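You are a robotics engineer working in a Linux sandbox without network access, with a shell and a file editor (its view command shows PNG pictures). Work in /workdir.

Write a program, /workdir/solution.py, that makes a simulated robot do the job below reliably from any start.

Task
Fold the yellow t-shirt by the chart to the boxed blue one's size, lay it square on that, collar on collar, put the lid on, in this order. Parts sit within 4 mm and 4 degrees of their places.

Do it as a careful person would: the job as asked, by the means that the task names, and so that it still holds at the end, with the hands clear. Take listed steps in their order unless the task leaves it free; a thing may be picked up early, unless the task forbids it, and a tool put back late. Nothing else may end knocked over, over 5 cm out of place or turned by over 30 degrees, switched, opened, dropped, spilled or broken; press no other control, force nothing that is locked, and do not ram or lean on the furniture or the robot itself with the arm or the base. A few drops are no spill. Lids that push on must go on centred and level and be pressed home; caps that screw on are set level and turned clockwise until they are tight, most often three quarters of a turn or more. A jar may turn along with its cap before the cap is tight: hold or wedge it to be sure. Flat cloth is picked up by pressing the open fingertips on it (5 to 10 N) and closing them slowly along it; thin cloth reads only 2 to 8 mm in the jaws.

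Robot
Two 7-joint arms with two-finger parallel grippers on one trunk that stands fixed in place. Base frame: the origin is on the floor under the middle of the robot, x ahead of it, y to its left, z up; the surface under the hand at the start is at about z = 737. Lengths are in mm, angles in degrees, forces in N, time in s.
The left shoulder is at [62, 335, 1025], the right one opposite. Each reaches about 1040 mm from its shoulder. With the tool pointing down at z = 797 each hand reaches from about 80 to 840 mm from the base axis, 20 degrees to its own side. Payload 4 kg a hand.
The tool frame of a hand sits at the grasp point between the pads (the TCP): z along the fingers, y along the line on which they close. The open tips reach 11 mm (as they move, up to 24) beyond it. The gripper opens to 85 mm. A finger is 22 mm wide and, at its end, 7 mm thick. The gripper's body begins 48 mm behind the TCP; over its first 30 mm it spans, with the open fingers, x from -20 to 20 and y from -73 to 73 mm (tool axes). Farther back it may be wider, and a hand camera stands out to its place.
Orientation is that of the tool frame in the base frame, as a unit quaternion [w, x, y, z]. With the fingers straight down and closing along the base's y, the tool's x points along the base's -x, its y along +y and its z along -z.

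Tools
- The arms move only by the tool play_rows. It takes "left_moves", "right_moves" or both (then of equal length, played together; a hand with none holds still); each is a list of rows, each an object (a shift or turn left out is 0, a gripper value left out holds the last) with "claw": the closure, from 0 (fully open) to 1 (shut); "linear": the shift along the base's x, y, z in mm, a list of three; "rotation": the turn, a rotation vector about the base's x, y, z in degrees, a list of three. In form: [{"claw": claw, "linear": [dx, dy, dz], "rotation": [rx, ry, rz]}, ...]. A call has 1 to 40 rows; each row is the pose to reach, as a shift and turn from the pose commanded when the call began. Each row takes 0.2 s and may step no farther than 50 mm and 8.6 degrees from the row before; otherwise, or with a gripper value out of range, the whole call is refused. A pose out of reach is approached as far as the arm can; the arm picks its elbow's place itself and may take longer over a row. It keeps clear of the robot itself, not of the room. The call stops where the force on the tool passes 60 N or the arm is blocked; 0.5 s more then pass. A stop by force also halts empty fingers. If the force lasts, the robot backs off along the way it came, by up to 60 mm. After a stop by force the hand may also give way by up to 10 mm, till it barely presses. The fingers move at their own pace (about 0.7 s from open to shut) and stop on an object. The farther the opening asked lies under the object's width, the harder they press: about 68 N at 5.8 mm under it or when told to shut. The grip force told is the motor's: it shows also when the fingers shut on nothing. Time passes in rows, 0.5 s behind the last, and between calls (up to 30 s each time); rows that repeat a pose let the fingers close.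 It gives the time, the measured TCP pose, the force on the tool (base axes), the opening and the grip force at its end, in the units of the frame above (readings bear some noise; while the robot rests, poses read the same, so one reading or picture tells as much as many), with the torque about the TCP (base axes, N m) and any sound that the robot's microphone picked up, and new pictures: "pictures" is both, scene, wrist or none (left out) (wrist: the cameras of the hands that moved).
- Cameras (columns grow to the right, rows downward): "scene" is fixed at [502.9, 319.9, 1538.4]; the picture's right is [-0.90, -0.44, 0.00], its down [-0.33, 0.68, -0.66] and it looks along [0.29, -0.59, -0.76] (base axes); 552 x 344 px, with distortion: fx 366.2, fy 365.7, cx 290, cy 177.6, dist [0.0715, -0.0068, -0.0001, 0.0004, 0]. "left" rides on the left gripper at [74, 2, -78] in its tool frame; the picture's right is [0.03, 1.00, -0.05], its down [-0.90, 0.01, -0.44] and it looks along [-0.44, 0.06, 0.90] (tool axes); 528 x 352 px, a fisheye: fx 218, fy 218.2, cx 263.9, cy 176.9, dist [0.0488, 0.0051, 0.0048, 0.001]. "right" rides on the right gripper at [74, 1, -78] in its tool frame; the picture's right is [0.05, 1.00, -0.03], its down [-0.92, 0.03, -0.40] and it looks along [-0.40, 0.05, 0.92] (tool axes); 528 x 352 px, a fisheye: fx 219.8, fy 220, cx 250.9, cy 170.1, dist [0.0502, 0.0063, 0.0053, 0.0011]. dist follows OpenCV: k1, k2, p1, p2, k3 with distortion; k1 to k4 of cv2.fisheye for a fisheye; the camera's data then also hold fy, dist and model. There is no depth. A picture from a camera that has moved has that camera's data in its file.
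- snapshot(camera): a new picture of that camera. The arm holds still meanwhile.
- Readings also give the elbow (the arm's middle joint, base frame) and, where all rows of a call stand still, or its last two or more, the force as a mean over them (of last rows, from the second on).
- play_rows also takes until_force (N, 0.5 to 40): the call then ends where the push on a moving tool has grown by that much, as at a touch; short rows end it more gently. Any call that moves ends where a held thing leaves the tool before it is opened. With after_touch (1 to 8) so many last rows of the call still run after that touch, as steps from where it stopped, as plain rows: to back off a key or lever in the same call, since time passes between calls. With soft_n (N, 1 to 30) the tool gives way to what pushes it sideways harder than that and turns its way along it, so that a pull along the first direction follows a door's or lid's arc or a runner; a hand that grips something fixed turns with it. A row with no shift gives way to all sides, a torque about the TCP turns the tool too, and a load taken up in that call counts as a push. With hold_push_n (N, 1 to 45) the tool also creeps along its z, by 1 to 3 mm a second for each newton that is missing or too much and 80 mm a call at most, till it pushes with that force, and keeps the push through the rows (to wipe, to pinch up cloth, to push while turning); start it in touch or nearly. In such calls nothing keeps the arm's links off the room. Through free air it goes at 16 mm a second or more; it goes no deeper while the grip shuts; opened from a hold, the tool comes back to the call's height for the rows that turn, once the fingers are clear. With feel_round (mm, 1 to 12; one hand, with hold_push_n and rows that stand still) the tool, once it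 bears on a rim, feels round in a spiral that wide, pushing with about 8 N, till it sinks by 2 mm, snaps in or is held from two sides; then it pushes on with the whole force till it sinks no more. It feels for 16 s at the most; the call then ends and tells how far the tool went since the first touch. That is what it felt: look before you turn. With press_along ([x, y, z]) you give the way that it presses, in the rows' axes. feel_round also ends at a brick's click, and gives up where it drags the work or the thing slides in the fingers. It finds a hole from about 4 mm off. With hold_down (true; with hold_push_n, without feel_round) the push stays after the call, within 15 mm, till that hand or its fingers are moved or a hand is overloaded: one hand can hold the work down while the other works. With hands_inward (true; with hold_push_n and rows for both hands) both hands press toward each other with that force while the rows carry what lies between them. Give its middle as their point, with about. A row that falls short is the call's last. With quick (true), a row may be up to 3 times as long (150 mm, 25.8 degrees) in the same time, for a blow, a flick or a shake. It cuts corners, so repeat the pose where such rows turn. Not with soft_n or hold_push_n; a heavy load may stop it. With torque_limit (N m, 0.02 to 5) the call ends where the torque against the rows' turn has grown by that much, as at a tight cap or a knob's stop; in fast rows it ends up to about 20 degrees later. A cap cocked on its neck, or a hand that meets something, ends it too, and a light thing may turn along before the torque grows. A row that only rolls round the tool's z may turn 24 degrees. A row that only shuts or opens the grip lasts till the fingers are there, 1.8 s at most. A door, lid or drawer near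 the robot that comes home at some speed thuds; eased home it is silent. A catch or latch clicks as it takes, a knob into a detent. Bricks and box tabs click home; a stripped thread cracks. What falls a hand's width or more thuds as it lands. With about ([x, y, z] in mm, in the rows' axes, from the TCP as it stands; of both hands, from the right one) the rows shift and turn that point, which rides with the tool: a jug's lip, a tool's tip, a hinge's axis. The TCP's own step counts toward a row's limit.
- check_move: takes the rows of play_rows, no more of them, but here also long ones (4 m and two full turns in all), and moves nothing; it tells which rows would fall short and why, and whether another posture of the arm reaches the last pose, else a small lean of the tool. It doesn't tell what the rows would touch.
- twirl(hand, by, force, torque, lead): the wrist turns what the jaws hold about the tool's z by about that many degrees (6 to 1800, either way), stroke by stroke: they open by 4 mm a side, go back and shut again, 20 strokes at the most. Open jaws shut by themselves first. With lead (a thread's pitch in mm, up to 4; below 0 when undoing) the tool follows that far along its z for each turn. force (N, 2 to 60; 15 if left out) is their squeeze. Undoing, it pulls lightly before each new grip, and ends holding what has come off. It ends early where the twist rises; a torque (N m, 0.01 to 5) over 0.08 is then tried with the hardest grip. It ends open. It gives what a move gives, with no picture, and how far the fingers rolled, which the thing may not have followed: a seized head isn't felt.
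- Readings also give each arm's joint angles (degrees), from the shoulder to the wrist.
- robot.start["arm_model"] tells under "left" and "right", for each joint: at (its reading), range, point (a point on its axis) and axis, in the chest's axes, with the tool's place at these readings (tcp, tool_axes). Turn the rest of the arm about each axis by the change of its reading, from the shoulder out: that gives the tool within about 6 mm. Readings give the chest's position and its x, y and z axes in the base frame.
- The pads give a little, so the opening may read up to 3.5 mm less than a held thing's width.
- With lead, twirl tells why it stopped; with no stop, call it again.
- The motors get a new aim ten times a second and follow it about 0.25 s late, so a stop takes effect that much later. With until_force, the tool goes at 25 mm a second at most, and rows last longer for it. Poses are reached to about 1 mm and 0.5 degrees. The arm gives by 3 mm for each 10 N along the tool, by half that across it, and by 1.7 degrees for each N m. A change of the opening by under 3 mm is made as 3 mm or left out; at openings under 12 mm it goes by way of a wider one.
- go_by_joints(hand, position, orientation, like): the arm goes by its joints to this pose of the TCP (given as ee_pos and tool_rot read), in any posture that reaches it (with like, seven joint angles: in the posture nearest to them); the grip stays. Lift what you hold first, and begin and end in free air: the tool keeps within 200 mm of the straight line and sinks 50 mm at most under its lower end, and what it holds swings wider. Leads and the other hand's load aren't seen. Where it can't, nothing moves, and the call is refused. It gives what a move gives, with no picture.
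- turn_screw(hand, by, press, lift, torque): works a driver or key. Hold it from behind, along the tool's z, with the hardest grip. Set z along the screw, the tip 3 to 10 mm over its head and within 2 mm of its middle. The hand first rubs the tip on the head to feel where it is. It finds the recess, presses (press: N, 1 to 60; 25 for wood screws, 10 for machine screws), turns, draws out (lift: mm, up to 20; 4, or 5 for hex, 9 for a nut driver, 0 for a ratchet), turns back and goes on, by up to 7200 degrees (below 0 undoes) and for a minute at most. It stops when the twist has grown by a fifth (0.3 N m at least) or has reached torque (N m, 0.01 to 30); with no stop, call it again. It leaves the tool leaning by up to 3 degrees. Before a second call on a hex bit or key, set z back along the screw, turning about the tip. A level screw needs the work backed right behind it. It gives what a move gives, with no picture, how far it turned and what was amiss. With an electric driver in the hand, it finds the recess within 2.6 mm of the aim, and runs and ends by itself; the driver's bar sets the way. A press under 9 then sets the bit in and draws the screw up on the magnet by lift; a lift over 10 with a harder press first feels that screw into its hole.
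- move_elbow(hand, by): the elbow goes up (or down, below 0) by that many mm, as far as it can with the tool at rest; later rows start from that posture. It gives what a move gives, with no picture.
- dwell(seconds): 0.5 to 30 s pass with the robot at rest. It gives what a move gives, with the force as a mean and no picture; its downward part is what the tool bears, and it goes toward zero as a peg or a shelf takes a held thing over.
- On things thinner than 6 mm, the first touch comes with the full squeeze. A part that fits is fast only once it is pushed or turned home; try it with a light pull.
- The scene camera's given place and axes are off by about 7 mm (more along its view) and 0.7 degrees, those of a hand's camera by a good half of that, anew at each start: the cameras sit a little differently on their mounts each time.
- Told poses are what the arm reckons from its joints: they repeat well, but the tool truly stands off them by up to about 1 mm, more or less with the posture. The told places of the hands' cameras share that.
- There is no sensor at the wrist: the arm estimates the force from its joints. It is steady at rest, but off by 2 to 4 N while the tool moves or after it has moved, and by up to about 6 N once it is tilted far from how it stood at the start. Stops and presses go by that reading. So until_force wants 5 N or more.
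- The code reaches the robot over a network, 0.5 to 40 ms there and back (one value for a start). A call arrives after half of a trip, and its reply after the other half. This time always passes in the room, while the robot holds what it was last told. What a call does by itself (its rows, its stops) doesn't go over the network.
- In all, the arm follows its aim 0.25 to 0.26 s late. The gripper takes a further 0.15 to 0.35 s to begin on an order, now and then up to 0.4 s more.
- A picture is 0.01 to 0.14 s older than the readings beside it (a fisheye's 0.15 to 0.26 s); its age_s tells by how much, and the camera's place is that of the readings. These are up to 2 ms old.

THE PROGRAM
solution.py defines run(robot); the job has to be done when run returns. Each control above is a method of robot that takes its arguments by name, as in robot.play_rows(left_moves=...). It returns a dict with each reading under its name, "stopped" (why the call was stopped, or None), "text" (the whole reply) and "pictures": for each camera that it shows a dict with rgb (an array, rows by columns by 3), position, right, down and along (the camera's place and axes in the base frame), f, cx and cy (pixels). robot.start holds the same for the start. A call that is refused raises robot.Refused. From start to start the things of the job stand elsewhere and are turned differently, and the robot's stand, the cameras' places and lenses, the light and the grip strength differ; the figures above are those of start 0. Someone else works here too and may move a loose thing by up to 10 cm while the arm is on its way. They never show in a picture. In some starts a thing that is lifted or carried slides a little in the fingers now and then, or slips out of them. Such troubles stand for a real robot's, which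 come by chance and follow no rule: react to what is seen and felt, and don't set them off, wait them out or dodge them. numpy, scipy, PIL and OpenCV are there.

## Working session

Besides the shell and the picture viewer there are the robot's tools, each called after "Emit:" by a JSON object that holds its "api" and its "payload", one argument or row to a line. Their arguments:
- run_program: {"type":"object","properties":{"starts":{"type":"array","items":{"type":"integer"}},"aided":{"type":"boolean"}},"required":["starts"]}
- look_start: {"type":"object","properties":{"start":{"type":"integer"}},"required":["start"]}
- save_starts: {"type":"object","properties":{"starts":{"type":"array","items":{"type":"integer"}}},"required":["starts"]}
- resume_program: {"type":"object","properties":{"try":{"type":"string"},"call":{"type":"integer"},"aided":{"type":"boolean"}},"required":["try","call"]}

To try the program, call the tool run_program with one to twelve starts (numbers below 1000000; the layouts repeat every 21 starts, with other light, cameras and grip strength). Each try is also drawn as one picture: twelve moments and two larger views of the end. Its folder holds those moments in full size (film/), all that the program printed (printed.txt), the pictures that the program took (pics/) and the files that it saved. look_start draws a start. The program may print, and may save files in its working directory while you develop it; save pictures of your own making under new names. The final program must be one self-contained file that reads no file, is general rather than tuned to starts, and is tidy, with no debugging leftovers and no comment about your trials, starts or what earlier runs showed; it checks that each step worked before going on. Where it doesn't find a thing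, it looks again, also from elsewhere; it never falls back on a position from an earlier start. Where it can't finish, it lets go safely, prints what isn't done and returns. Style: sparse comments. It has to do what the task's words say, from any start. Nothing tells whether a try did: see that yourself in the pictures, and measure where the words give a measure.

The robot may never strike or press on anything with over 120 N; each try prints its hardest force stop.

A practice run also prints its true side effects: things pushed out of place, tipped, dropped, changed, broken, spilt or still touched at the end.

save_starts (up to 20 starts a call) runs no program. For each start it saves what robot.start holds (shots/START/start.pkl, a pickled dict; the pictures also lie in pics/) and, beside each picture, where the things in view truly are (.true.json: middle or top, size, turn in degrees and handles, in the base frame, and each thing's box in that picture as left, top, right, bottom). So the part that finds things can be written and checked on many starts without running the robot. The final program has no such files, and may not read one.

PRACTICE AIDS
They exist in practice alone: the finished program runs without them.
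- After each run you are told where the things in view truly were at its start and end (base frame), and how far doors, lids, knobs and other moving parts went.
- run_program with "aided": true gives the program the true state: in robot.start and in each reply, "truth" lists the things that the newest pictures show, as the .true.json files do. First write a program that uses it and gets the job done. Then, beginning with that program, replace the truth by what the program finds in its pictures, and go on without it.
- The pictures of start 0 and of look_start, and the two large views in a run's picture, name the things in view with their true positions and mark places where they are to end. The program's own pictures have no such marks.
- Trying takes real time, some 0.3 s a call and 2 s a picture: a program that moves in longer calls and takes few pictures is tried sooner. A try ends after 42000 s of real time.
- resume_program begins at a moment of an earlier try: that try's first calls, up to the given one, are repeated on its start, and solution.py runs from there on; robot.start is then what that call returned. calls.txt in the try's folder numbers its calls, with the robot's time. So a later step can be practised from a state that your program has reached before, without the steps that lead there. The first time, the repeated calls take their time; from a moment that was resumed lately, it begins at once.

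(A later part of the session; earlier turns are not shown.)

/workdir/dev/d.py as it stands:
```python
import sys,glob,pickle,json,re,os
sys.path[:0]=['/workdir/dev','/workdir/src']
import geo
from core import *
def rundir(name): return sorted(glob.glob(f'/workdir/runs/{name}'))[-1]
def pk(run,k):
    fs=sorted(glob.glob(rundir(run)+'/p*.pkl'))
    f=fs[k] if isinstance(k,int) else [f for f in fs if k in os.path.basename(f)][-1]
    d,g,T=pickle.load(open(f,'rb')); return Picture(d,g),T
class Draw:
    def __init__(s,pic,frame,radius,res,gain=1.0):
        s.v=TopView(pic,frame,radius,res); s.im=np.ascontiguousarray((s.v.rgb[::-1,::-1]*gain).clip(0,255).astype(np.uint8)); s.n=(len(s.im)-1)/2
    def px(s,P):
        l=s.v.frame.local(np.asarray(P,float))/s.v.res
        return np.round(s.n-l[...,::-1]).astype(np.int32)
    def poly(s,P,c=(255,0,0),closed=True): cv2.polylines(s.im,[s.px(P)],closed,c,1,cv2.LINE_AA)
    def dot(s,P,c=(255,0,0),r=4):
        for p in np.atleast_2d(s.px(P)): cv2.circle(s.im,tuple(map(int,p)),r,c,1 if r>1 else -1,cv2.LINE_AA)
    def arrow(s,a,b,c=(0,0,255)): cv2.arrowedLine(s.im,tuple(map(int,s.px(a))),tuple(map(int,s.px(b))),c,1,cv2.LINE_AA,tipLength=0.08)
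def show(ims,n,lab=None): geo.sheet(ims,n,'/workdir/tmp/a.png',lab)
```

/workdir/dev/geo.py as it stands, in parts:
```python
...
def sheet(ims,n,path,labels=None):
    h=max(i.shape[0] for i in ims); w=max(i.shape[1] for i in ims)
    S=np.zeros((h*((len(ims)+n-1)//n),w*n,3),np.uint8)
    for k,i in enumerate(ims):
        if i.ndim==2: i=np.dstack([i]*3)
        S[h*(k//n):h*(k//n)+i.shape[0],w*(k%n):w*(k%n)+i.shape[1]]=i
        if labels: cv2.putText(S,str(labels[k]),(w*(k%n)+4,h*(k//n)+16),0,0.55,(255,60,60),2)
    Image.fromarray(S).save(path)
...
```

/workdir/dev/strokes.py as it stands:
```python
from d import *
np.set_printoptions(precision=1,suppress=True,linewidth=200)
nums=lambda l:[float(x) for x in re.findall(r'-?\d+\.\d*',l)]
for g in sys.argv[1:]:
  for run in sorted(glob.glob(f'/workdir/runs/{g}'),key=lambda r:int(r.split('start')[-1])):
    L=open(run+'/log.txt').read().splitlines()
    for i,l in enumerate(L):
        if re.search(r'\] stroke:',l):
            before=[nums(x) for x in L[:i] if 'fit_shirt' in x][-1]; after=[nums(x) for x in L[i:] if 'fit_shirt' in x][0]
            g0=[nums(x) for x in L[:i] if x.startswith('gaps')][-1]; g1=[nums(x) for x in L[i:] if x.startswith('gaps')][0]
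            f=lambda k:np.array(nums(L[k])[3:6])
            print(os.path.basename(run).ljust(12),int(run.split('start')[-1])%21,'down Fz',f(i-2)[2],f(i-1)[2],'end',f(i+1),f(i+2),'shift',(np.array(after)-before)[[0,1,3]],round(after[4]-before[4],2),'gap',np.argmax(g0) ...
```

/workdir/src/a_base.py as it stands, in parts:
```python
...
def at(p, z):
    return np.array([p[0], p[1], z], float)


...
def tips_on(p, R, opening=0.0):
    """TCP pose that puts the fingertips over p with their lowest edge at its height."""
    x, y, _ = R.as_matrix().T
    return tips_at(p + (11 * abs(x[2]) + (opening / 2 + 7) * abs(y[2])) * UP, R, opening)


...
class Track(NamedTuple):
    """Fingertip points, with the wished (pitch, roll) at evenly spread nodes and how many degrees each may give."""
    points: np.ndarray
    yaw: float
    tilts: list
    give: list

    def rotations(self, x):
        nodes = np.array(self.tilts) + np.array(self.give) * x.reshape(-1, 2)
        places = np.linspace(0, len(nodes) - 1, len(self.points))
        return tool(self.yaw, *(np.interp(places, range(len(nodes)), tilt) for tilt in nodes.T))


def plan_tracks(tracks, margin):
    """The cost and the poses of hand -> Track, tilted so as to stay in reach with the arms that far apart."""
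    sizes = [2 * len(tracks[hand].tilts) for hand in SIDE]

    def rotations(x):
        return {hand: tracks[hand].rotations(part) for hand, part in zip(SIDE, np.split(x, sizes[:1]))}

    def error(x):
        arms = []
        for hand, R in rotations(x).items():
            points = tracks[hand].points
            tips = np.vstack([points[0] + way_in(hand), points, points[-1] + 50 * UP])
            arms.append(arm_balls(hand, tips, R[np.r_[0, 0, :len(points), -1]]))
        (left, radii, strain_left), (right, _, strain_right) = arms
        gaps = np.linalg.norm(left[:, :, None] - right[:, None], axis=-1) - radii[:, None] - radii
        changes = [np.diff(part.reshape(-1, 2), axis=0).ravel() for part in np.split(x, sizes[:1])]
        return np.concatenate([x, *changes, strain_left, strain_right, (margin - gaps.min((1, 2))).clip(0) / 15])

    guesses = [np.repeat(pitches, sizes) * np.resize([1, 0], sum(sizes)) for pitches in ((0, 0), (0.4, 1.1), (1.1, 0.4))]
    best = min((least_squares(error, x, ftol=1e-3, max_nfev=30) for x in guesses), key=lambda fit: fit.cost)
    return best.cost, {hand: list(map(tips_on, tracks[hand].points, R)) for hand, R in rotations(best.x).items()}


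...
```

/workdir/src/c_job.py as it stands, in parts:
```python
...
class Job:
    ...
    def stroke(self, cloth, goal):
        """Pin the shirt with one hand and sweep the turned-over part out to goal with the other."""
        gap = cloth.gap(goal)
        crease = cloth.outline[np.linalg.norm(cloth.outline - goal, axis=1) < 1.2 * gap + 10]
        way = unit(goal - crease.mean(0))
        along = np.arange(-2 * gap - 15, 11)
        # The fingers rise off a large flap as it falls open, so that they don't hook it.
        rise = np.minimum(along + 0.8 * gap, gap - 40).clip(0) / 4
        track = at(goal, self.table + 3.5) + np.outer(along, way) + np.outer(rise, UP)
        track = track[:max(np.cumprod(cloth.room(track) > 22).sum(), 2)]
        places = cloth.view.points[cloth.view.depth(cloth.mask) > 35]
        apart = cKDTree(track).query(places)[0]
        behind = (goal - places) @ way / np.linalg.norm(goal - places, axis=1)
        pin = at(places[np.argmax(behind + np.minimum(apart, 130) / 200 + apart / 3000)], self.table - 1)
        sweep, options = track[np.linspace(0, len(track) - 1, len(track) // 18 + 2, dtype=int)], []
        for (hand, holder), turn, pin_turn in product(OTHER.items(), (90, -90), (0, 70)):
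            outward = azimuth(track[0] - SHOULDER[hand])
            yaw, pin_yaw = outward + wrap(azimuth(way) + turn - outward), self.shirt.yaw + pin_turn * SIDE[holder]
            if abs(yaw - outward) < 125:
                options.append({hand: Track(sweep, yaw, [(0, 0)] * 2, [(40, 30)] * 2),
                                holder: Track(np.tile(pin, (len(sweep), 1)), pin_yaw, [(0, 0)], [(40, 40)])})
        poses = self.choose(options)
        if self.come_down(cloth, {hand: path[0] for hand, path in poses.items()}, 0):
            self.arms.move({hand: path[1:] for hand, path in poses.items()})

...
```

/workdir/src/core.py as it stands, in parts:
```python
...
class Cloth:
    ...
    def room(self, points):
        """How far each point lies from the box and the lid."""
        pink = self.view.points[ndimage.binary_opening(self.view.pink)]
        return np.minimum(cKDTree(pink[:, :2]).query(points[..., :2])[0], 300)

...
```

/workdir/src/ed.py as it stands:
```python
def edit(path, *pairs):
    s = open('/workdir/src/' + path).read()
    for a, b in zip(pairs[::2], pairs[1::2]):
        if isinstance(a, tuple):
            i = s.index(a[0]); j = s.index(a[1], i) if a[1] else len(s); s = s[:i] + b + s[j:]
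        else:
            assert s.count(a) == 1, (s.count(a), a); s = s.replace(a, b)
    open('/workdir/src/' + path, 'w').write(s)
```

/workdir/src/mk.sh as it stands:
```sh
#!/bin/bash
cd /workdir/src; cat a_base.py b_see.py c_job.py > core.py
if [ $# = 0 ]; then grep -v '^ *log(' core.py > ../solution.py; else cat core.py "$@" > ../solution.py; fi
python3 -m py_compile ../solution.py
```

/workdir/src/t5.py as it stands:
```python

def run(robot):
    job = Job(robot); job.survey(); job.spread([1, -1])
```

Emit:
{"api": "run_program", "payload": {
  "starts": [43,22,48,27,26,28,32,34,39,31,41,1],
  "aided": true
}}

```text
start 43: the program ran to its end; ended at 67 s after 42 calls; force stops 0; side effects: none; picture: runs/032_start43/film.png
truly, at the start (base frame, mm): yellow baby t-shirt middle [722.0, -58.0, 745.0], its own corners (two of the hem, then the upper outer ends) [[508.0, -138.0, 744.0], [691.0, -34.0, 767.0], [851.0, 131.0, 745.0], [752.0, -275.0, 744.0]], the middle of its top edge [873.0, -89.0, 743.0], 94% lying open; white bow lid middle [684.0, -649.0, 792.0], turned -117.0 degrees; folded blue baby t-shirt middle [593.0, -373.0, 758.0]; baby gift box middle [595.0, -372.0, 761.0], turned -101.0 degrees
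truly, at the end (base frame, mm): yellow baby t-shirt middle [716.0, -51.0, 744.0], its own corners (two of the hem, then the upper outer ends) [[508.0, -138.0, 743.0], [575.0, 112.0, 751.0], [851.0, 131.0, 745.0], [752.0, -275.0, 745.0]], the middle of its top edge [872.0, -90.0, 743.0], 100% lying open; white bow lid middle [684.0, -649.0, 792.0], turned -117.0 degrees; folded blue baby t-shirt middle [593.0, -373.0, 758.0]

start 22: the program ran to its end; ended at 66 s after 42 calls; force stops 0; side effects: none; picture: runs/032_start22/film.png
truly, at the start (base frame, mm): yellow baby t-shirt middle [722.0, -58.0, 745.0], its own corners (two of the hem, then the upper outer ends) [[508.0, -138.0, 744.0], [691.0, -34.0, 767.0], [851.0, 131.0, 745.0], [752.0, -275.0, 744.0]], the middle of its top edge [873.0, -89.0, 743.0], 94% lying open; white bow lid middle [684.0, -649.0, 792.0], turned -117.0 degrees; folded blue baby t-shirt middle [593.0, -373.0, 758.0]; baby gift box middle [595.0, -372.0, 761.0], turned -101.0 degrees
truly, at the end (base frame, mm): yellow baby t-shirt middle [717.0, -51.0, 744.0], its own corners (two of the hem, then the upper outer ends) [[508.0, -139.0, 743.0], [576.0, 111.0, 751.0], [851.0, 131.0, 744.0], [753.0, -275.0, 744.0]], the middle of its top edge [872.0, -89.0, 743.0], 100% lying open; white bow lid middle [684.0, -649.0, 792.0], turned -117.0 degrees; folded blue baby t-shirt middle [593.0, -373.0, 758.0]

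start 48: the program crashed; ended at 75 s after 51 calls; force stops 0; side effects: baby tee on the floor; picture: runs/032_start48/film.png
truly, at the start (base frame, mm): yellow baby t-shirt middle [718.0, 85.0, 746.0], its own corners (two of the hem, then the upper outer ends) [[524.0, -30.0, 744.0], [618.0, 137.0, 765.0], [807.0, 291.0, 743.0], [790.0, -125.0, 745.0]], the middle of its top edge [872.0, 80.0, 744.0], 95% lying open; white bow lid middle [670.0, -517.0, 793.0], turned -76.0 degrees
truly, at the end (base frame, mm): yellow baby t-shirt middle [596.0, 199.0, 23.0], its own corners (two of the hem, then the upper outer ends) [[624.0, 88.0, 4.0], [620.0, 283.0, 4.0], [705.0, 323.0, 14.0], [548.0, 22.0, 18.0]], the middle of its top edge [586.0, 186.0, 69.0], 29% lying open; white bow lid middle [670.0, -517.0, 793.0], turned -76.0 degrees
Traceback (most recent call last):
  File "solution.py", line 1157, in run
    job = Job(robot); job.survey(); job.spread([1, -1])
                                    ~~~~~~~~~~^^^^^^^^^
  File "solution.py", line 1146, in w
    try: r = fn(*a, **k)
             ~~^^^^^^^^^
  File "solution.py", line 812, in spread
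    cloth = self.see_shirt()
  File "solution.py", line 699, in see_shirt
    cloth = self.see_cloth([self.shirt.moved(SHIRT_MIDDLE + 8)], 3, 195)
  File "solution.py", line 696, in see_cloth
    raise Trouble("the yellow t-shirt is not in sight")
<run_path>.Trouble: the yellow t-shirt is not in sight

start 27: the program ran to its end; ended at 66 s after 42 calls; force stops 0; side effects: none; picture: runs/032_start27/film.png
truly, at the start (base frame, mm): yellow baby t-shirt middle [718.0, 85.0, 746.0], its own corners (two of the hem, then the upper outer ends) [[524.0, -30.0, 744.0], [618.0, 137.0, 765.0], [807.0, 291.0, 743.0], [790.0, -125.0, 745.0]], the middle of its top edge [872.0, 80.0, 744.0], 95% lying open; white bow lid middle [670.0, -517.0, 793.0], turned -76.0 degrees
truly, at the end (base frame, mm): yellow baby t-shirt middle [712.0, 88.0, 745.0], its own corners (two of the hem, then the upper outer ends) [[524.0, -34.0, 744.0], [542.0, 201.0, 744.0], [807.0, 292.0, 744.0], [790.0, -125.0, 745.0]], the middle of its top edge [872.0, 80.0, 744.0], 100% lying open; white bow lid middle [670.0, -517.0, 793.0], turned -76.0 degrees; folded blue baby t-shirt middle [681.0, -263.0, 759.0]; baby gift box middle [683.0, -262.0, 762.0], turned -93.0 degrees

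start 26: the program ran to its end; ended at 76 s after 44 calls; force stops 0; side effects: none; picture: runs/032_start26/film.png
truly, at the start (base frame, mm): yellow baby t-shirt middle [719.0, 60.0, 735.0], its own corners (two of the hem, then the upper outer ends) [[693.0, 41.0, 746.0], [541.0, 200.0, 739.0], [817.0, 257.0, 733.0], [781.0, -159.0, 733.0]], the middle of its top edge [871.0, 43.0, 733.0], 93% lying open; white bow lid middle [650.0, -555.0, 780.0], turned -108.0 degrees; folded blue baby t-shirt middle [677.0, -297.0, 747.0]; baby gift box middle [679.0, -297.0, 750.0], turned -106.0 degrees
truly, at the end (base frame, mm): yellow baby t-shirt middle [712.0, 56.0, 734.0], its own corners (two of the hem, then the upper outer ends) [[524.0, -48.0, 747.0], [542.0, 204.0, 738.0], [817.0, 257.0, 733.0], [780.0, -159.0, 733.0]], the middle of its top edge [872.0, 43.0, 733.0], 100% lying open; white bow lid middle [650.0, -555.0, 780.0], turned -108.0 degrees; folded blue baby t-shirt middle [677.0, -297.0, 747.0]; baby gift box middle [679.0, -297.0, 750.0], turned -106.0 degrees

start 28: the program ran to its end; ended at 101 s after 69 calls; force stops 0; side effects: none; picture: runs/032_start28/film.png
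truly, at the start (base frame, mm): yellow baby t-shirt middle [641.0, -326.0, 747.0], its own corners (two of the hem, then the upper outer ends) [[558.0, -255.0, 753.0], [571.0, -113.0, 748.0], [832.0, -215.0, 746.0], [577.0, -544.0, 746.0]], the middle of its top edge [765.0, -426.0, 745.0], 96% lying open; white bow lid middle [264.0, -776.0, 797.0], turned -130.0 degrees; folded blue baby t-shirt middle [395.0, -582.0, 760.0]; baby gift box middle [397.0, -583.0, 764.0], turned -127.0 degrees
truly, at the end (base frame, mm): yellow baby t-shirt middle [637.0, -329.0, 746.0], its own corners (two of the hem, then the upper outer ends) [[420.0, -321.0, 755.0], [569.0, -114.0, 748.0], [831.0, -214.0, 745.0], [578.0, -545.0, 745.0]], the middle of its top edge [765.0, -425.0, 745.0], 100% lying open; white bow lid middle [264.0, -776.0, 797.0], turned -130.0 degrees; folded blue baby t-shirt middle [395.0, -582.0, 760.0]; baby gift box middle [397.0, -583.0, 764.0], turned -127.0 degrees

start 32: the program ran to its end; ended at 70 s after 45 calls; force stops 0; side effects: none; picture: runs/032_start32/film.png
truly, at the start (base frame, mm): yellow baby t-shirt middle [671.0, -281.0, 743.0], its own corners (two of the hem, then the upper outer ends) [[604.0, -247.0, 749.0], [586.0, -71.0, 744.0], [853.0, -155.0, 740.0], [623.0, -503.0, 742.0]], the middle of its top edge [800.0, -370.0, 741.0], 97% lying open; white bow lid middle [310.0, -735.0, 788.0], turned -126.0 degrees; folded blue baby t-shirt middle [436.0, -544.0, 755.0]; baby gift box middle [438.0, -544.0, 758.0], turned -131.0 degrees
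truly, at the end (base frame, mm): yellow baby t-shirt middle [660.0, -282.0, 741.0], its own corners (two of the hem, then the upper outer ends) [[447.0, -288.0, 752.0], [583.0, -79.0, 743.0], [848.0, -154.0, 741.0], [623.0, -502.0, 741.0]], the middle of its top edge [793.0, -363.0, 741.0], 100% lying open; white bow lid middle [310.0, -735.0, 788.0], turned -126.0 degrees; folded blue baby t-shirt middle [436.0, -544.0, 755.0]; baby gift box middle [438.0, -544.0, 758.0], turned -131.0 degrees

start 34: the program ran to its end; ended at 65 s after 42 calls; force stops 0; side effects: none; picture: runs/032_start34/film.png
truly, at the start (base frame, mm): yellow baby t-shirt middle [733.0, -98.0, 749.0], its own corners (two of the hem, then the upper outer ends) [[606.0, -91.0, 754.0], [584.0, 70.0, 750.0], [864.0, 83.0, 748.0], [768.0, -323.0, 748.0]], the middle of its top edge [888.0, -137.0, 747.0], 100% lying open; white bow lid middle [529.0, -688.0, 795.0], turned -103.0 degrees; folded blue baby t-shirt middle [657.0, -458.0, 762.0]; baby gift box middle [659.0, -457.0, 765.0], turned -99.0 degrees
truly, at the end (base frame, mm): yellow baby t-shirt middle [731.0, -101.0, 748.0], its own corners (two of the hem, then the upper outer ends) [[527.0, -191.0, 753.0], [583.0, 69.0, 749.0], [862.0, 84.0, 747.0], [768.0, -323.0, 747.0]], the middle of its top edge [887.0, -136.0, 747.0], 100% lying open; white bow lid middle [529.0, -688.0, 795.0], turned -103.0 degrees

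start 39: the program ran to its end; ended at 66 s after 42 calls; force stops 0; side effects: none; picture: runs/032_start39/film.png
truly, at the start (base frame, mm): yellow baby t-shirt middle [727.0, -61.0, 749.0], its own corners (two of the hem, then the upper outer ends) [[676.0, -111.0, 770.0], [571.0, 93.0, 761.0], [851.0, 122.0, 748.0], [755.0, -284.0, 746.0]], the middle of its top edge [874.0, -98.0, 747.0], 92% lying open; white bow lid middle [570.0, -663.0, 796.0], turned -95.0 degrees; folded blue baby t-shirt middle [567.0, -365.0, 762.0]; baby gift box middle [569.0, -365.0, 765.0], turned -106.0 degrees
truly, at the end (base frame, mm): yellow baby t-shirt middle [717.0, -62.0, 747.0], its own corners (two of the hem, then the upper outer ends) [[517.0, -144.0, 759.0], [569.0, 103.0, 755.0], [850.0, 122.0, 748.0], [755.0, -284.0, 748.0]], the middle of its top edge [874.0, -97.0, 747.0], 100% lying open; white bow lid middle [570.0, -663.0, 796.0], turned -95.0 degrees; folded blue baby t-shirt middle [567.0, -365.0, 762.0]; baby gift box middle [569.0, -365.0, 765.0], turned -106.0 degrees

start 31: the program ran to its end; ended at 64 s after 42 calls; force stops 0; side effects: none; picture: runs/032_start31/film.png
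truly, at the start (base frame, mm): yellow baby t-shirt middle [702.0, 106.0, 737.0], its own corners (two of the hem, then the upper outer ends) [[520.0, -21.0, 735.0], [525.0, 248.0, 739.0], [760.0, 186.0, 766.0], [790.0, -96.0, 736.0]], the middle of its top edge [863.0, 110.0, 735.0], 97% lying open; white bow lid middle [758.0, -484.0, 786.0], turned -102.0 degrees; folded blue baby t-shirt middle [646.0, -237.0, 750.0]; baby gift box middle [648.0, -236.0, 754.0], turned -89.0 degrees
truly, at the end (base frame, mm): yellow baby t-shirt middle [706.0, 116.0, 736.0], its own corners (two of the hem, then the upper outer ends) [[526.0, -13.0, 735.0], [534.0, 256.0, 736.0], [779.0, 313.0, 745.0], [785.0, -94.0, 735.0]], the middle of its top edge [860.0, 113.0, 735.0], 100% lying open; white bow lid middle [758.0, -484.0, 786.0], turned -102.0 degrees; folded blue baby t-shirt middle [646.0, -237.0, 750.0]; baby gift box middle [648.0, -236.0, 754.0], turned -89.0 degrees

start 41: the program ran to its end; ended at 65 s after 44 calls; force stops 0; side effects: none; picture: runs/032_start41/film.png
truly, at the start (base frame, mm): yellow baby t-shirt middle [643.0, -275.0, 751.0], its own corners (two of the hem, then the upper outer ends) [[425.0, -286.0, 749.0], [572.0, -61.0, 752.0], [671.0, -210.0, 761.0], [612.0, -495.0, 750.0]], the middle of its top edge [784.0, -356.0, 749.0], 92% lying open; white bow lid middle [277.0, -769.0, 799.0], turned -159.0 degrees; folded blue baby t-shirt middle [456.0, -555.0, 764.0]; baby gift box middle [458.0, -555.0, 768.0], turned -121.0 degrees
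truly, at the end (base frame, mm): yellow baby t-shirt middle [650.0, -270.0, 750.0], its own corners (two of the hem, then the upper outer ends) [[425.0, -287.0, 750.0], [569.0, -60.0, 753.0], [821.0, -139.0, 763.0], [615.0, -494.0, 751.0]], the middle of its top edge [786.0, -354.0, 749.0], 100% lying open; white bow lid middle [277.0, -769.0, 799.0], turned -159.0 degrees; folded blue baby t-shirt middle [456.0, -555.0, 764.0]; baby gift box middle [458.0, -555.0, 768.0], turned -121.0 degrees

start 1: the program ran to its end; ended at 70 s after 42 calls; force stops 0; side effects: none; picture: runs/032_start1/film.png
truly, at the start (base frame, mm): yellow baby t-shirt middle [722.0, -58.0, 745.0], its own corners (two of the hem, then the upper outer ends) [[508.0, -138.0, 744.0], [691.0, -34.0, 767.0], [851.0, 131.0, 745.0], [752.0, -275.0, 744.0]], the middle of its top edge [873.0, -89.0, 743.0], 94% lying open; white bow lid middle [684.0, -649.0, 792.0], turned -117.0 degrees; folded blue baby t-shirt middle [593.0, -373.0, 758.0]; baby gift box middle [595.0, -372.0, 761.0], turned -101.0 degrees
truly, at the end (base frame, mm): yellow baby t-shirt middle [717.0, -51.0, 744.0], its own corners (two of the hem, then the upper outer ends) [[508.0, -139.0, 743.0], [575.0, 110.0, 751.0], [851.0, 131.0, 744.0], [753.0, -275.0, 744.0]], the middle of its top edge [873.0, -89.0, 743.0], 100% lying open; white bow lid middle [684.0, -649.0, 792.0], turned -117.0 degrees; folded blue baby t-shirt middle [593.0, -373.0, 758.0]; baby gift box middle [595.0, -372.0, 761.0], turned -101.0 degrees
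```

```bash
cd /workdir; python3 dev/strokes.py '032_*'; cat > dev/last.py <<'EOF'
import sys,glob,os
sys.path.insert(0,'/workdir/dev')
from geo import *
runs=sorted(glob.glob(f'/workdir/runs/{sys.argv[1]}'),key=lambda r:int(r.split('start')[-1]))
fs=[sorted(glob.glob(r+'/pics/*right.png'))[-1] for r in runs]
sheet([np.array(Image.open(f).convert('RGB').crop((100,0,400,250)).resize((420,350))) for f in fs],4,'/workdir/tmp/a.png',[os.path.basename(r) for r in runs])
EOF
python3 dev/last.py '032_*'
```

```text
032_start1   1 down Fz 1.1 5.6 end [-1.3  0.3 -0.1] [0.5 1.1 4.9] shift [ 1.  -1.3  0. ] -0.01 gap 0 106.9 -> 0 12.1
032_start22  1 down Fz 1.3 2.0 end [-2.1 -0.8 -0.5] [1.4 0.4 2.5] shift [ 0.2 -0.4  0. ] 0.0 gap 0 108.9 -> 0 13.0
032_start26  5 down Fz 2.2 1.3 end [-1.2  0.4  2.7] [0.4 1.3 0.4] shift [1.9 0.9 0. ] 0.0 gap 4 106.0 -> 4 8.8
032_start27  6 down Fz 1.7 3.5 end [-0.7 -0.4  0.4] [0.3 0.1 4.5] shift [0.2 0.6 0. ] 0.0 gap 0 88.3 -> 0 15.1
032_start28  7 down Fz 0.6 2.4 end [0.2 0.1 0.1] [-0.3  0.2  3. ] shift [ 0.3 -2.   0.4] -0.01 gap 4 82.8 -> 4 8.5
032_start31  10 down Fz 2.3 1.7 end [-0.1 -0.3 -0.6] [0.7 1.1 1.3] shift [7.  3.  0.2] -0.02 gap 2 64.3 -> 4 3.4
032_start32  11 down Fz 0.2 1.7 end [-3.7 -2.7  0.5] [-0.9  0.7 -1.2] shift [-2.  -5.3  0. ] -0.02 gap 4 88.1 -> 4 7.0
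032_start34  13 down Fz 6.0 0.4 end [-1.4  2.3  6. ] [ 0.7  0.3 -1. ] shift [-1.5  0.3 -0.2] 0.0 gap 4 66.7 -> 0 3.3
032_start39  18 down Fz 1.2 -0.1 end [-0.6  1.1  1.9] [-1.6  2.  -1.5] shift [ 0.   1.  -0.3] 0.0 gap 4 93.0 -> 4 6.6
032_start41  20 down Fz 3.3 3.5 end [ 5.  -1.7  1.8] [1.8 1.3 4. ] shift [-0.8  0.3  0.6] 0.0 gap 2 66.2 -> 4 2.8
032_start43  1 down Fz 2.3 3.1 end [-0.1 -0.7  0.4] [-0.1 -0.2  3.8] shift [ 0.7 -0.7  0. ] 0.0 gap 0 108.1 -> 0 11.7Traceback (most recent call last):
  File "/workdir/dev/strokes.py", line 9, in <module>
    before=[nums(x) for x in L[:i] if 'fit_shirt' in x][-1]; after=[nums(x) for x in L[i:] if 'fit_shirt' in x][0]
                                                                   ~~~~~~~~~~~~~~~~~~~~~~~~~~~~~~~~~~~~~~~~~~~~^^^
IndexError: list index out of range
```

View /workdir/tmp/a.png

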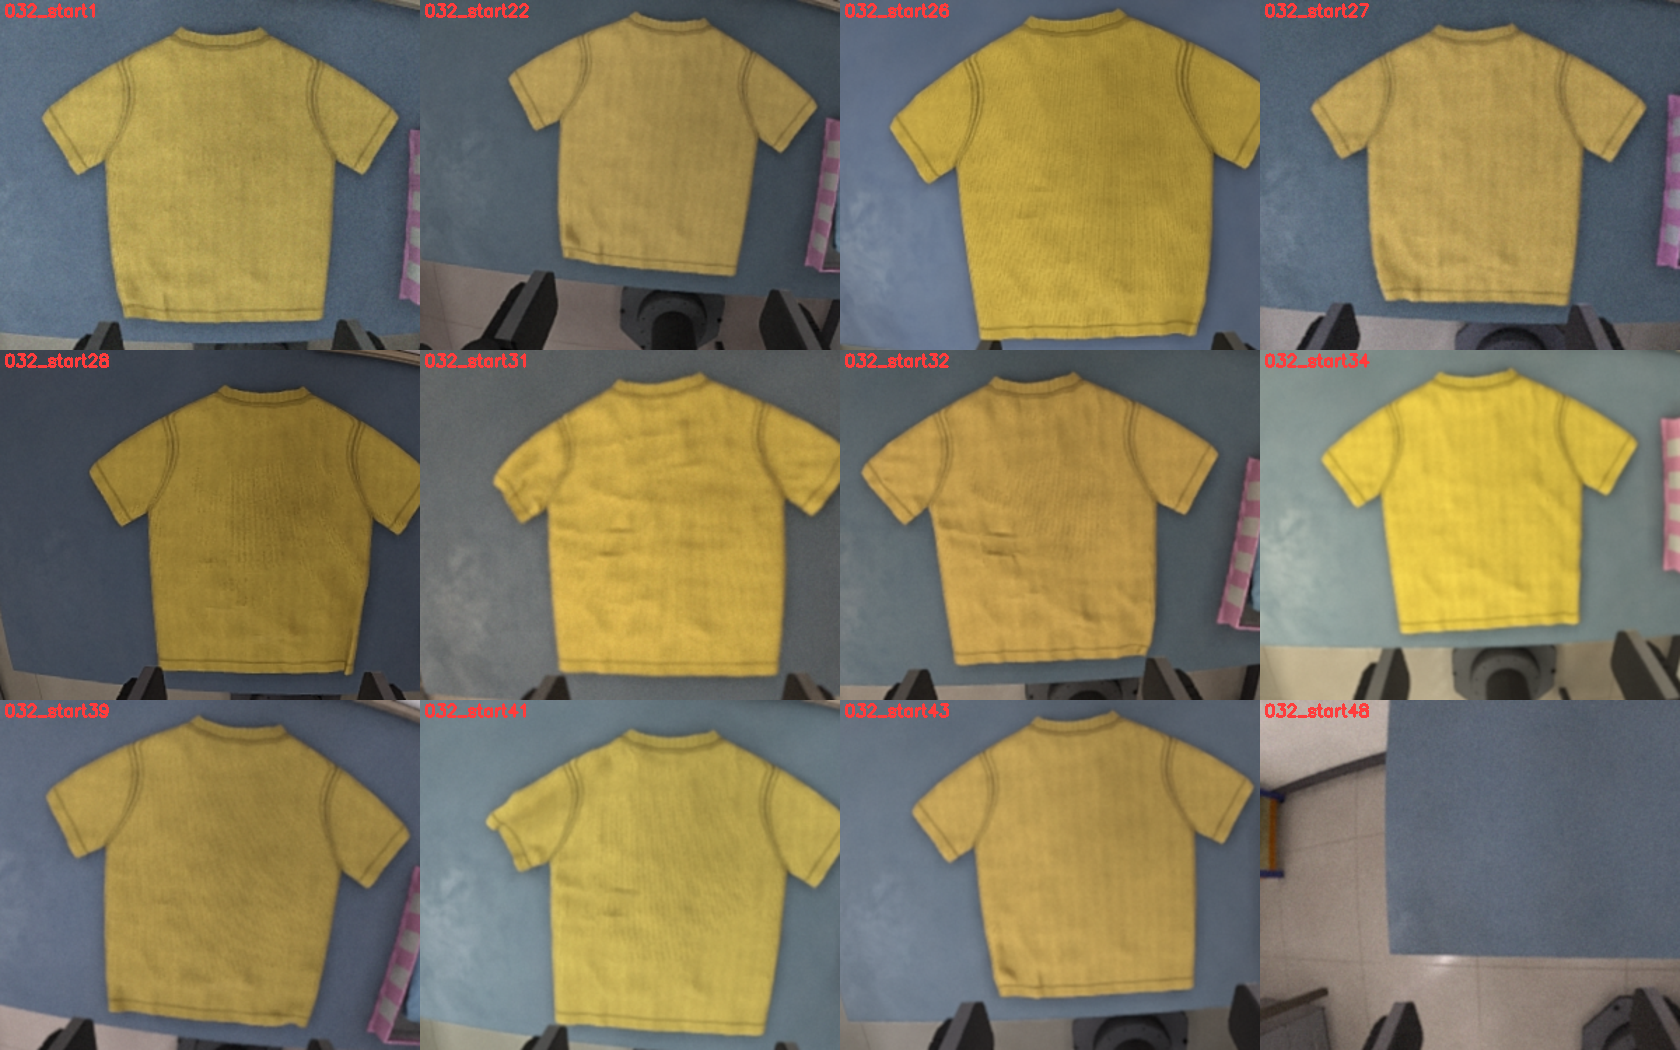

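```bash
cd /workdir; awk '/>>> spread/,/EXC/' runs/032_start48/log.txt | cut -c1-200 | head -50; ls runs/032_start48/film; grep -v "^  " runs/032_start28/log.txt | grep -v snap | cut -c1-170
```

```text
#28 >>> spread
#29 [31s t=44.9] travel:631 stop=None
       left [ 429.6  369.7 1001.9] F [0.0, 0.2, 0.6] o 85.0 0.0 q [  1  11   9 103  -2  66   9]
       right [ 623.1   71.  1054.8] F [-0.9, -0.4, -1.0] o 85.0 0.2 q [ 30  47 -28  39  30  83 -50]
#31 snap {'camera': 'right'} [[[718.0, 85.0, 746.0], [[798.0, 299.0, 745.0], [524.0, -30.0, 744.0], [781.0, -132.0, 745.0], [888.0, 126.0, 744.0]], 772.0, [[524.0, -30.0, 744.0], [618.0, 137.0, 765.0]
#31 === fit_shirt -> (F([531.9  95.5 744.5], -2.4), 0.97)
gaps [88.1 27.   0.8  3.1 10.6  5.4  0.9  1.4]
#31 >>> stroke
plan 50 0.20 {'left': [(1, 1), (1, 1), (1, 1), (1, 1)], 'right': [(-6, 24), (-6, 24), (-6, 24), (-6, 24)]}
#32 can True
#33 [42s t=52.5] come_down:667 stop=None
       left [695.5 122.  828.8] F [-0.2, -0.5, 0.3] o 0.0 71.1 q [ 11  62 -18  47  15  73  99]
       right [822.9  17.2 826.1] F [-0.8, -0.5, -0.4] o 0.0 65.1 q [ 19  72 -20  28  17  56 -98]
#35 snap {'camera': 'left'} [[[718.0, 85.0, 746.0], [[798.0, 299.0, 745.0], [524.0, -30.0, 744.0], [781.0, -132.0, 745.0], [888.0, 126.0, 744.0]], 772.0, [[524.0, -30.0, 744.0], [618.0, 137.0, 765.0],
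#36 snap {'camera': 'right'} [[[718.0, 85.0, 746.0], [[798.0, 299.0, 745.0], [524.0, -30.0, 744.0], [781.0, -132.0, 745.0], [888.0, 126.0, 744.0]], 772.0, [[524.0, -30.0, 744.0], [618.0, 137.0, 765.0]
#36 === has_moved -> False
#36 === has_moved -> False
#37 [50s t=56.8] come_down:671 stop=None
       left [695.8 122.4 769.4] F [0.2, 0.0, -0.5] o 0.0 70.7 q [ 11  66 -18  50  16  66  99]
       right [823.7  18.  768.4] F [-1.5, -0.1, 2.6] o 0.0 65.0 q [ 19  76 -19  31  17  50 -99]
#38 [72s t=59.7] stroke:806 stop=None
       left [531.7 231.9 783.1] F [6.4, -4.7, -1.6] o 0.0 70.7 q [  0  43 -17  99  18  39  98]
       right [818.8  23.8 768.3] F [-6.2, 4.0, 4.5] o 0.0 64.5 q [ 19  76 -19  31  17  50 -99]
#38 === stroke -> None
#39 [82s t=61.4] withdraw:625 stop=None
       left [478.9 294.7 931.8] F [-0.4, 0.3, -1.1] o 0.0 71.1 q [-13  24 -24 101  10  57 109]
       right [777.6 -53.  932. ] F [0.3, -1.9, -1.1] o 0.0 64.8 q [ 10  54 -23  50  16  53 -98]
#40 [90s t=65.1] travel:631 stop=None
       left [ 430.3  370.3 1002.1] F [0.6, -0.4, -1.7] o 84.6 0.0 q [ -6  11   1 102   0  66   7]
       right [ 627.5   66.4 1055.2] F [-1.3, -0.6, 0.1] o 85.0 0.0 q [ 29  47 -30  40  32  82 -51]
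#42 snap {'camera': 'right'} [[[596.0, 199.0, 23.0], [[597.0, 312.0, 5.0], [518.0, 49.0, 9.0], [542.0, 17.0, 10.0], [706.0, 331.0, 8.0]], 81.0, [[624.0, 88.0, 4.0], [620.0, 283.0, 4.0], [705.0, 323.0,
#43 [92s t=67.0] travel:631 stop=None
       left [ 430.2  370.2 1001.2] F [-0.5, -0.2, 0.2] o 84.6 0.1 q [ -6  12   1 102   0  66   7]
       right [ 589.8   -3.  1061.8] F [-1.7, -0.7, -0.3] o 85.0 0.0 q [ 22  41 -32  50  28  85 -46]
#45 snap {'camera': 'right'} [[[596.0, 199.0, 23.0], [[597.0, 312.0, 5.0], [518.0, 49.0, 9.0], [542.0, 17.0, 10.0], [706.0, 331.0, 8.0]], 81.0, [[624.0, 88.0, 4.0], [620.0, 283.0, 4.0], [705.0, 323.0,
#46 [94s t=70.0] travel:631 stop=None
       left [ 430.2  370.2 1001.3] F [0.3, 0.1, 0.6] o 84.6 0.1 q [ -6  12   1 102   0  66   7]
       right [ 590.3 -303.3 1060.6] F [-0.7, -1.2, -0.4] o 85.0 0.1 q [-19  27 -36  76  18  72 -16]
#48 snap {'camera': 'right'} [[[596.0, 199.0, 23.0], [[597.0, 312.0, 5.0], [518.0, 49.0, 9.0], [542.0, 17.0, 10.0], [706.0, 331.0, 8.0]], 81.0, [[624.0, 88.0, 4.0], [620.0, 283.0, 4.0], [705.0, 323.0,
#49 [97s t=74.2] travel:631 stop=None
       left [ 430.   369.9 1001.5] F [-0.7, 0.8, 0.4] o 84.6 0.0 q [ -6  11   1 102   0  66   7]
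       right [ 532.5  236.4 1051.8] F [-0.6, -2.1, -0.9] o 85.0 0.1 q [ 47  50 -27  36  35  77 -66]
#51 snap {'camera': 'right'} [[[596.0, 199.0, 23.0], [[597.0, 312.0, 5.0], [518.0, 49.0, 9.0], [542.0, 17.0, 10.0], [706.0, 331.0, 8.0]], 81.0, [[624.0, 88.0, 4.0], [620.0, 283.0, 4.0], [705.0, 323.0,
EXC Traceback (most recent call last):
00_0s.png
01_5s.png
02_13s.png
03_21s.png
04_27s.png
05_34s.png
06_48s.png
07_54s.png
08_60s.png
09_65s.png
10_71s.png
11_75s.png
#0 >>> survey
#1 [3s t=5.5] survey:762 stop=None
#2 [4s t=6.8] travel:631 stop=None
#5 [5s t=9.0] travel:631 stop=None
#7 === fit_shirt -> (F([ 488.5 -215.   740. ], -36.8), 0.97)
#8 [9s t=15.3] touch_table:739 stop=None
#9 [10s t=17.5] touch_table:740 stop=stopped in row 2 (left hand): the force on the tool changed by as much as was asked; the commanded pose now lies on the row's line, a
#10 [12s t=19.8] withdraw:625 stop=None
#11 [13s t=23.2] travel:631 stop=None
#13 === find_edge -> F([ 465.3 -197.6  743.5], -36.8)
#14 [17s t=27.6] travel:631 stop=None
#16 === find_box -> F([ 397.8 -578.1  784.5], -36.4)
#17 [18s t=30.0] travel:631 stop=None
#19 === find_box -> F([ 397.1 -577.4  784.5], -36.5)
#19 >>> calibrate
#20 [21s t=33.7] travel:631 stop=None
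#22 === find_box -> F([ 400.4 -582.3  784.5], -36.4)
#23 [23s t=37.4] travel:631 stop=None
#25 === find_box -> F([ 397.4 -577.4  784.5], -36.4)
#26 [26s t=41.1] travel:631 stop=None
#28 === find_box -> F([ 387.4 -585.9  784.5], -36.8)
calib [  -4.9   -5.3  395.5 -585.5] [14.6]
#28 === calibrate -> False
#29 [28s t=44.8] travel:631 stop=None
#31 === find_box -> F([ 392.4 -584.2  784.5], -36.8)
#31 >>> calibrate
#32 [31s t=48.7] travel:631 stop=None
#34 === find_box -> F([ 400.3 -582.7  784.5], -36.4)
#35 [34s t=52.4] travel:631 stop=None
#37 === find_box -> F([ 392.  -584.7  784.5], -36.8)
#38 [37s t=56.2] travel:631 stop=None
#40 === find_box -> F([ 392.  -579.5  784.5], -36.4)
calib [  -1.4   -2.5  394.6 -583.7] [42.3]
#40 === calibrate -> False
#41 [39s t=59.9] travel:631 stop=None
#43 === find_box -> F([ 396.9 -578.1  784.5], -36.4)
#43 >>> calibrate
#44 [42s t=63.6] travel:631 stop=None
#46 === find_box -> F([ 400.6 -582.2  784.5], -36.4)
#47 [45s t=67.3] travel:631 stop=None
#49 === find_box -> F([ 397.1 -577.6  784.5], -36.4)
#50 [47s t=71.0] travel:631 stop=None
#52 === find_box -> F([ 387.4 -586.3  784.5], -36.7)
calib [  -5.2   -5.2  395.6 -585.7] [13.4]
#52 === calibrate -> False
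#53 [50s t=74.8] travel:631 stop=None
#55 === find_box -> F([ 392.4 -584.   784.5], -36.8)
#55 === find_pile -> (F([ 393.  -574.8  764.5], -37.2), ([154. , 145.9]))
#55 === survey -> None
#55 >>> spread
#56 [53s t=78.9] travel:631 stop=None
#58 === fit_shirt -> (F([ 494.7 -217.4  746.5], -36.7), 0.95)
gaps [ 1.3  1.7  0.7  0.4 82.8 52.   0.8  0.7]
#58 >>> stroke
plan 50 0.31 {'left': [(17, 5), (18, 5), (18, 5), (19, 5)], 'right': [(-3, 16), (-3, 16), (-3, 16), (-3, 16)]}
#59 can True
#60 [60s t=86.1] come_down:667 stop=None
#63 === has_moved -> False
#63 === has_moved -> False
#64 [74s t=91.0] come_down:671 stop=None
#65 [89s t=93.8] stroke:806 stop=None
#65 === stroke -> None
#66 [94s t=96.0] withdraw:625 stop=None
#67 [96s t=99.5] travel:631 stop=None
#69 === fit_shirt -> (F([ 495.  -219.4  746.5], -36.3), 0.94)
gaps [2.2 2.3 0.8 0.9 8.5 5.9 0.9 0.6]
#69 === spread -> <<run_path>.Cloth object at 0x7f3bc0f23e30>
```

View /workdir/runs/032_start48/film.png

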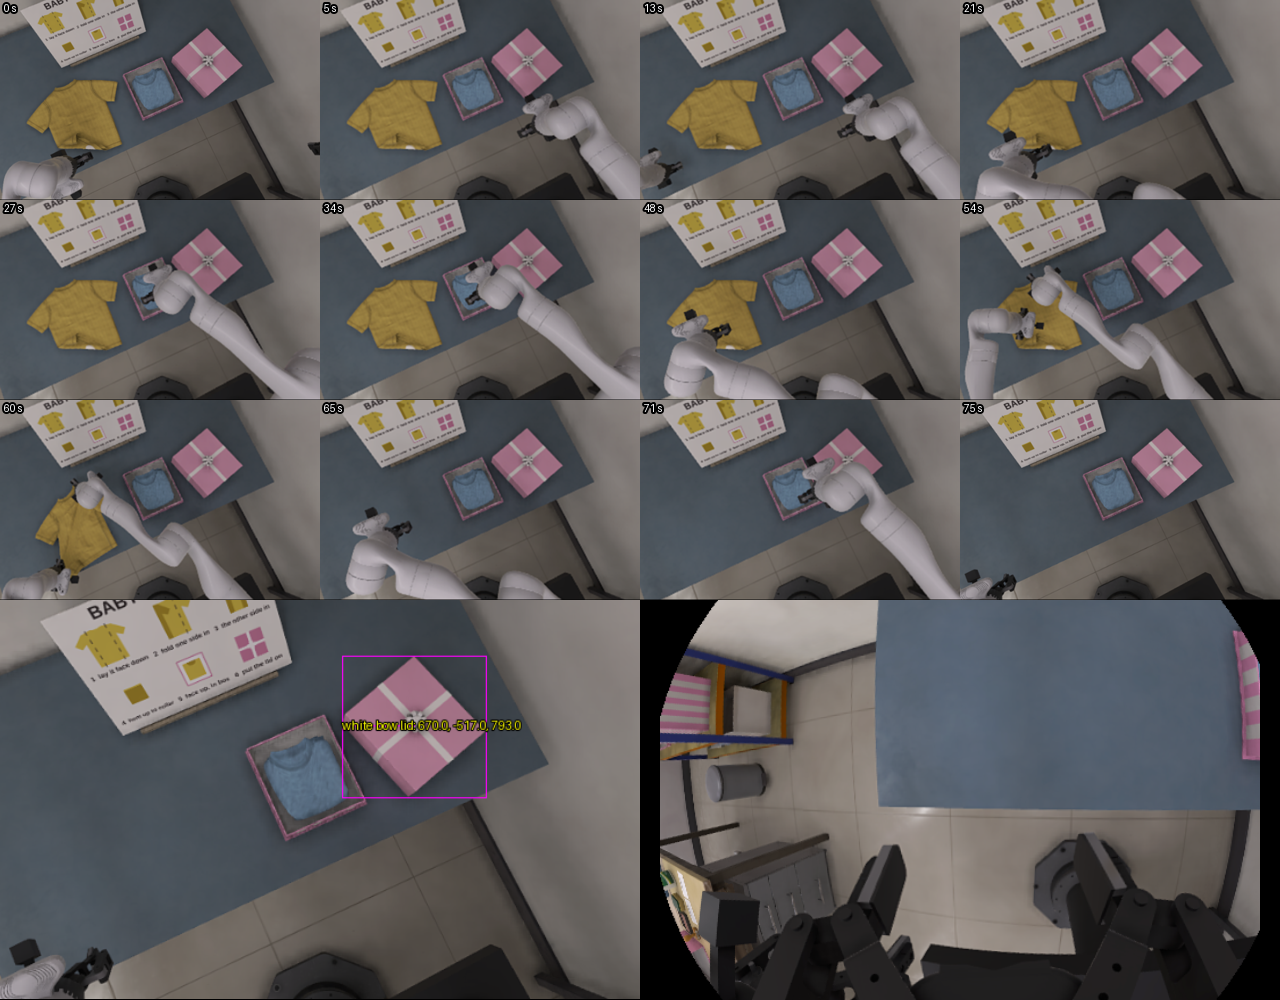

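```bash
cd /workdir/src; cat > /tmp/e.py <<'EOF'
import sys; sys.path.insert(0,'/workdir/src')
from ed import edit
edit('a_base.py', "    give: list\n", "    give: list\n    opening: float = 0.0\n",
"    return best.cost, {hand: list(map(tips_on, tracks[hand].points, R)) for hand, R in rotations(best.x).items()}",
"    return best.cost, {hand: tracks[hand].poses(R) for hand, R in rotations(best.x).items()}",
"for tilt in nodes.T))\n", '''for tilt in nodes.T))

    def poses(self, rotations):
        return [tips_on(p, R, self.opening) for p, R in zip(self.points, rotations)]
''')
edit('c_job.py',
("        along = np.arange(-2 * gap - 15, 11)\n", "        places = cloth.view.points"),
'''        # The fingers stay apart, as cloth catches in the crack between shut ones.
        span = 20
        track = at(goal, self.table + 3.5) + np.outer(np.arange(-2 * gap - 15 - span / 2, 5), way)
        track = track[:max(np.cumprod(cloth.room(track) > 22 + span / 2).sum(), 2)]
''',
"[(40, 30)] * 2),", "[(40, 30)] * 2, span),", "[(0, 0)], [(40, 40)])", "[(0, 0)], [(40, 40)], span)",
"in poses.items()}, 0):", "in poses.items()}, span):",
"track[np.linspace(0, len(track) - 1, len(track) // 18 + 2, dtype=int)], []", "np.linspace(track[0], track[-1], len(track) // 20 + 2), []")
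EOF
python3 /tmp/e.py; ./mk.sh dbg.py t5.py; cat ../dev/d.py
```

```text
import sys,glob,pickle,json,re,os
sys.path[:0]=['/workdir/dev','/workdir/src']
import geo
from core import *
def rundir(name): return sorted(glob.glob(f'/workdir/runs/{name}'))[-1]
def pk(run,k):
    fs=sorted(glob.glob(rundir(run)+'/p*.pkl'))
    f=fs[k] if isinstance(k,int) else [f for f in fs if k in os.path.basename(f)][-1]
    d,g,T=pickle.load(open(f,'rb')); return Picture(d,g),T
class Draw:
    def __init__(s,pic,frame,radius,res,gain=1.0):
        s.v=TopView(pic,frame,radius,res); s.im=np.ascontiguousarray((s.v.rgb[::-1,::-1]*gain).clip(0,255).astype(np.uint8)); s.n=(len(s.im)-1)/2
    def px(s,P):
        l=s.v.frame.local(np.asarray(P,float))/s.v.res
        return np.round(s.n-l[...,::-1]).astype(np.int32)
    def poly(s,P,c=(255,0,0),closed=True): cv2.polylines(s.im,[s.px(P)],closed,c,1,cv2.LINE_AA)
    def dot(s,P,c=(255,0,0),r=4):
        for p in np.atleast_2d(s.px(P)): cv2.circle(s.im,tuple(map(int,p)),r,c,1 if r>1 else -1,cv2.LINE_AA)
    def arrow(s,a,b,c=(0,0,255)): cv2.arrowedLine(s.im,tuple(map(int,s.px(a))),tuple(map(int,s.px(b))),c,1,cv2.LINE_AA,tipLength=0.08)
def show(ims,n,lab=None): geo.sheet(ims,n,'/workdir/tmp/a.png',lab)
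```

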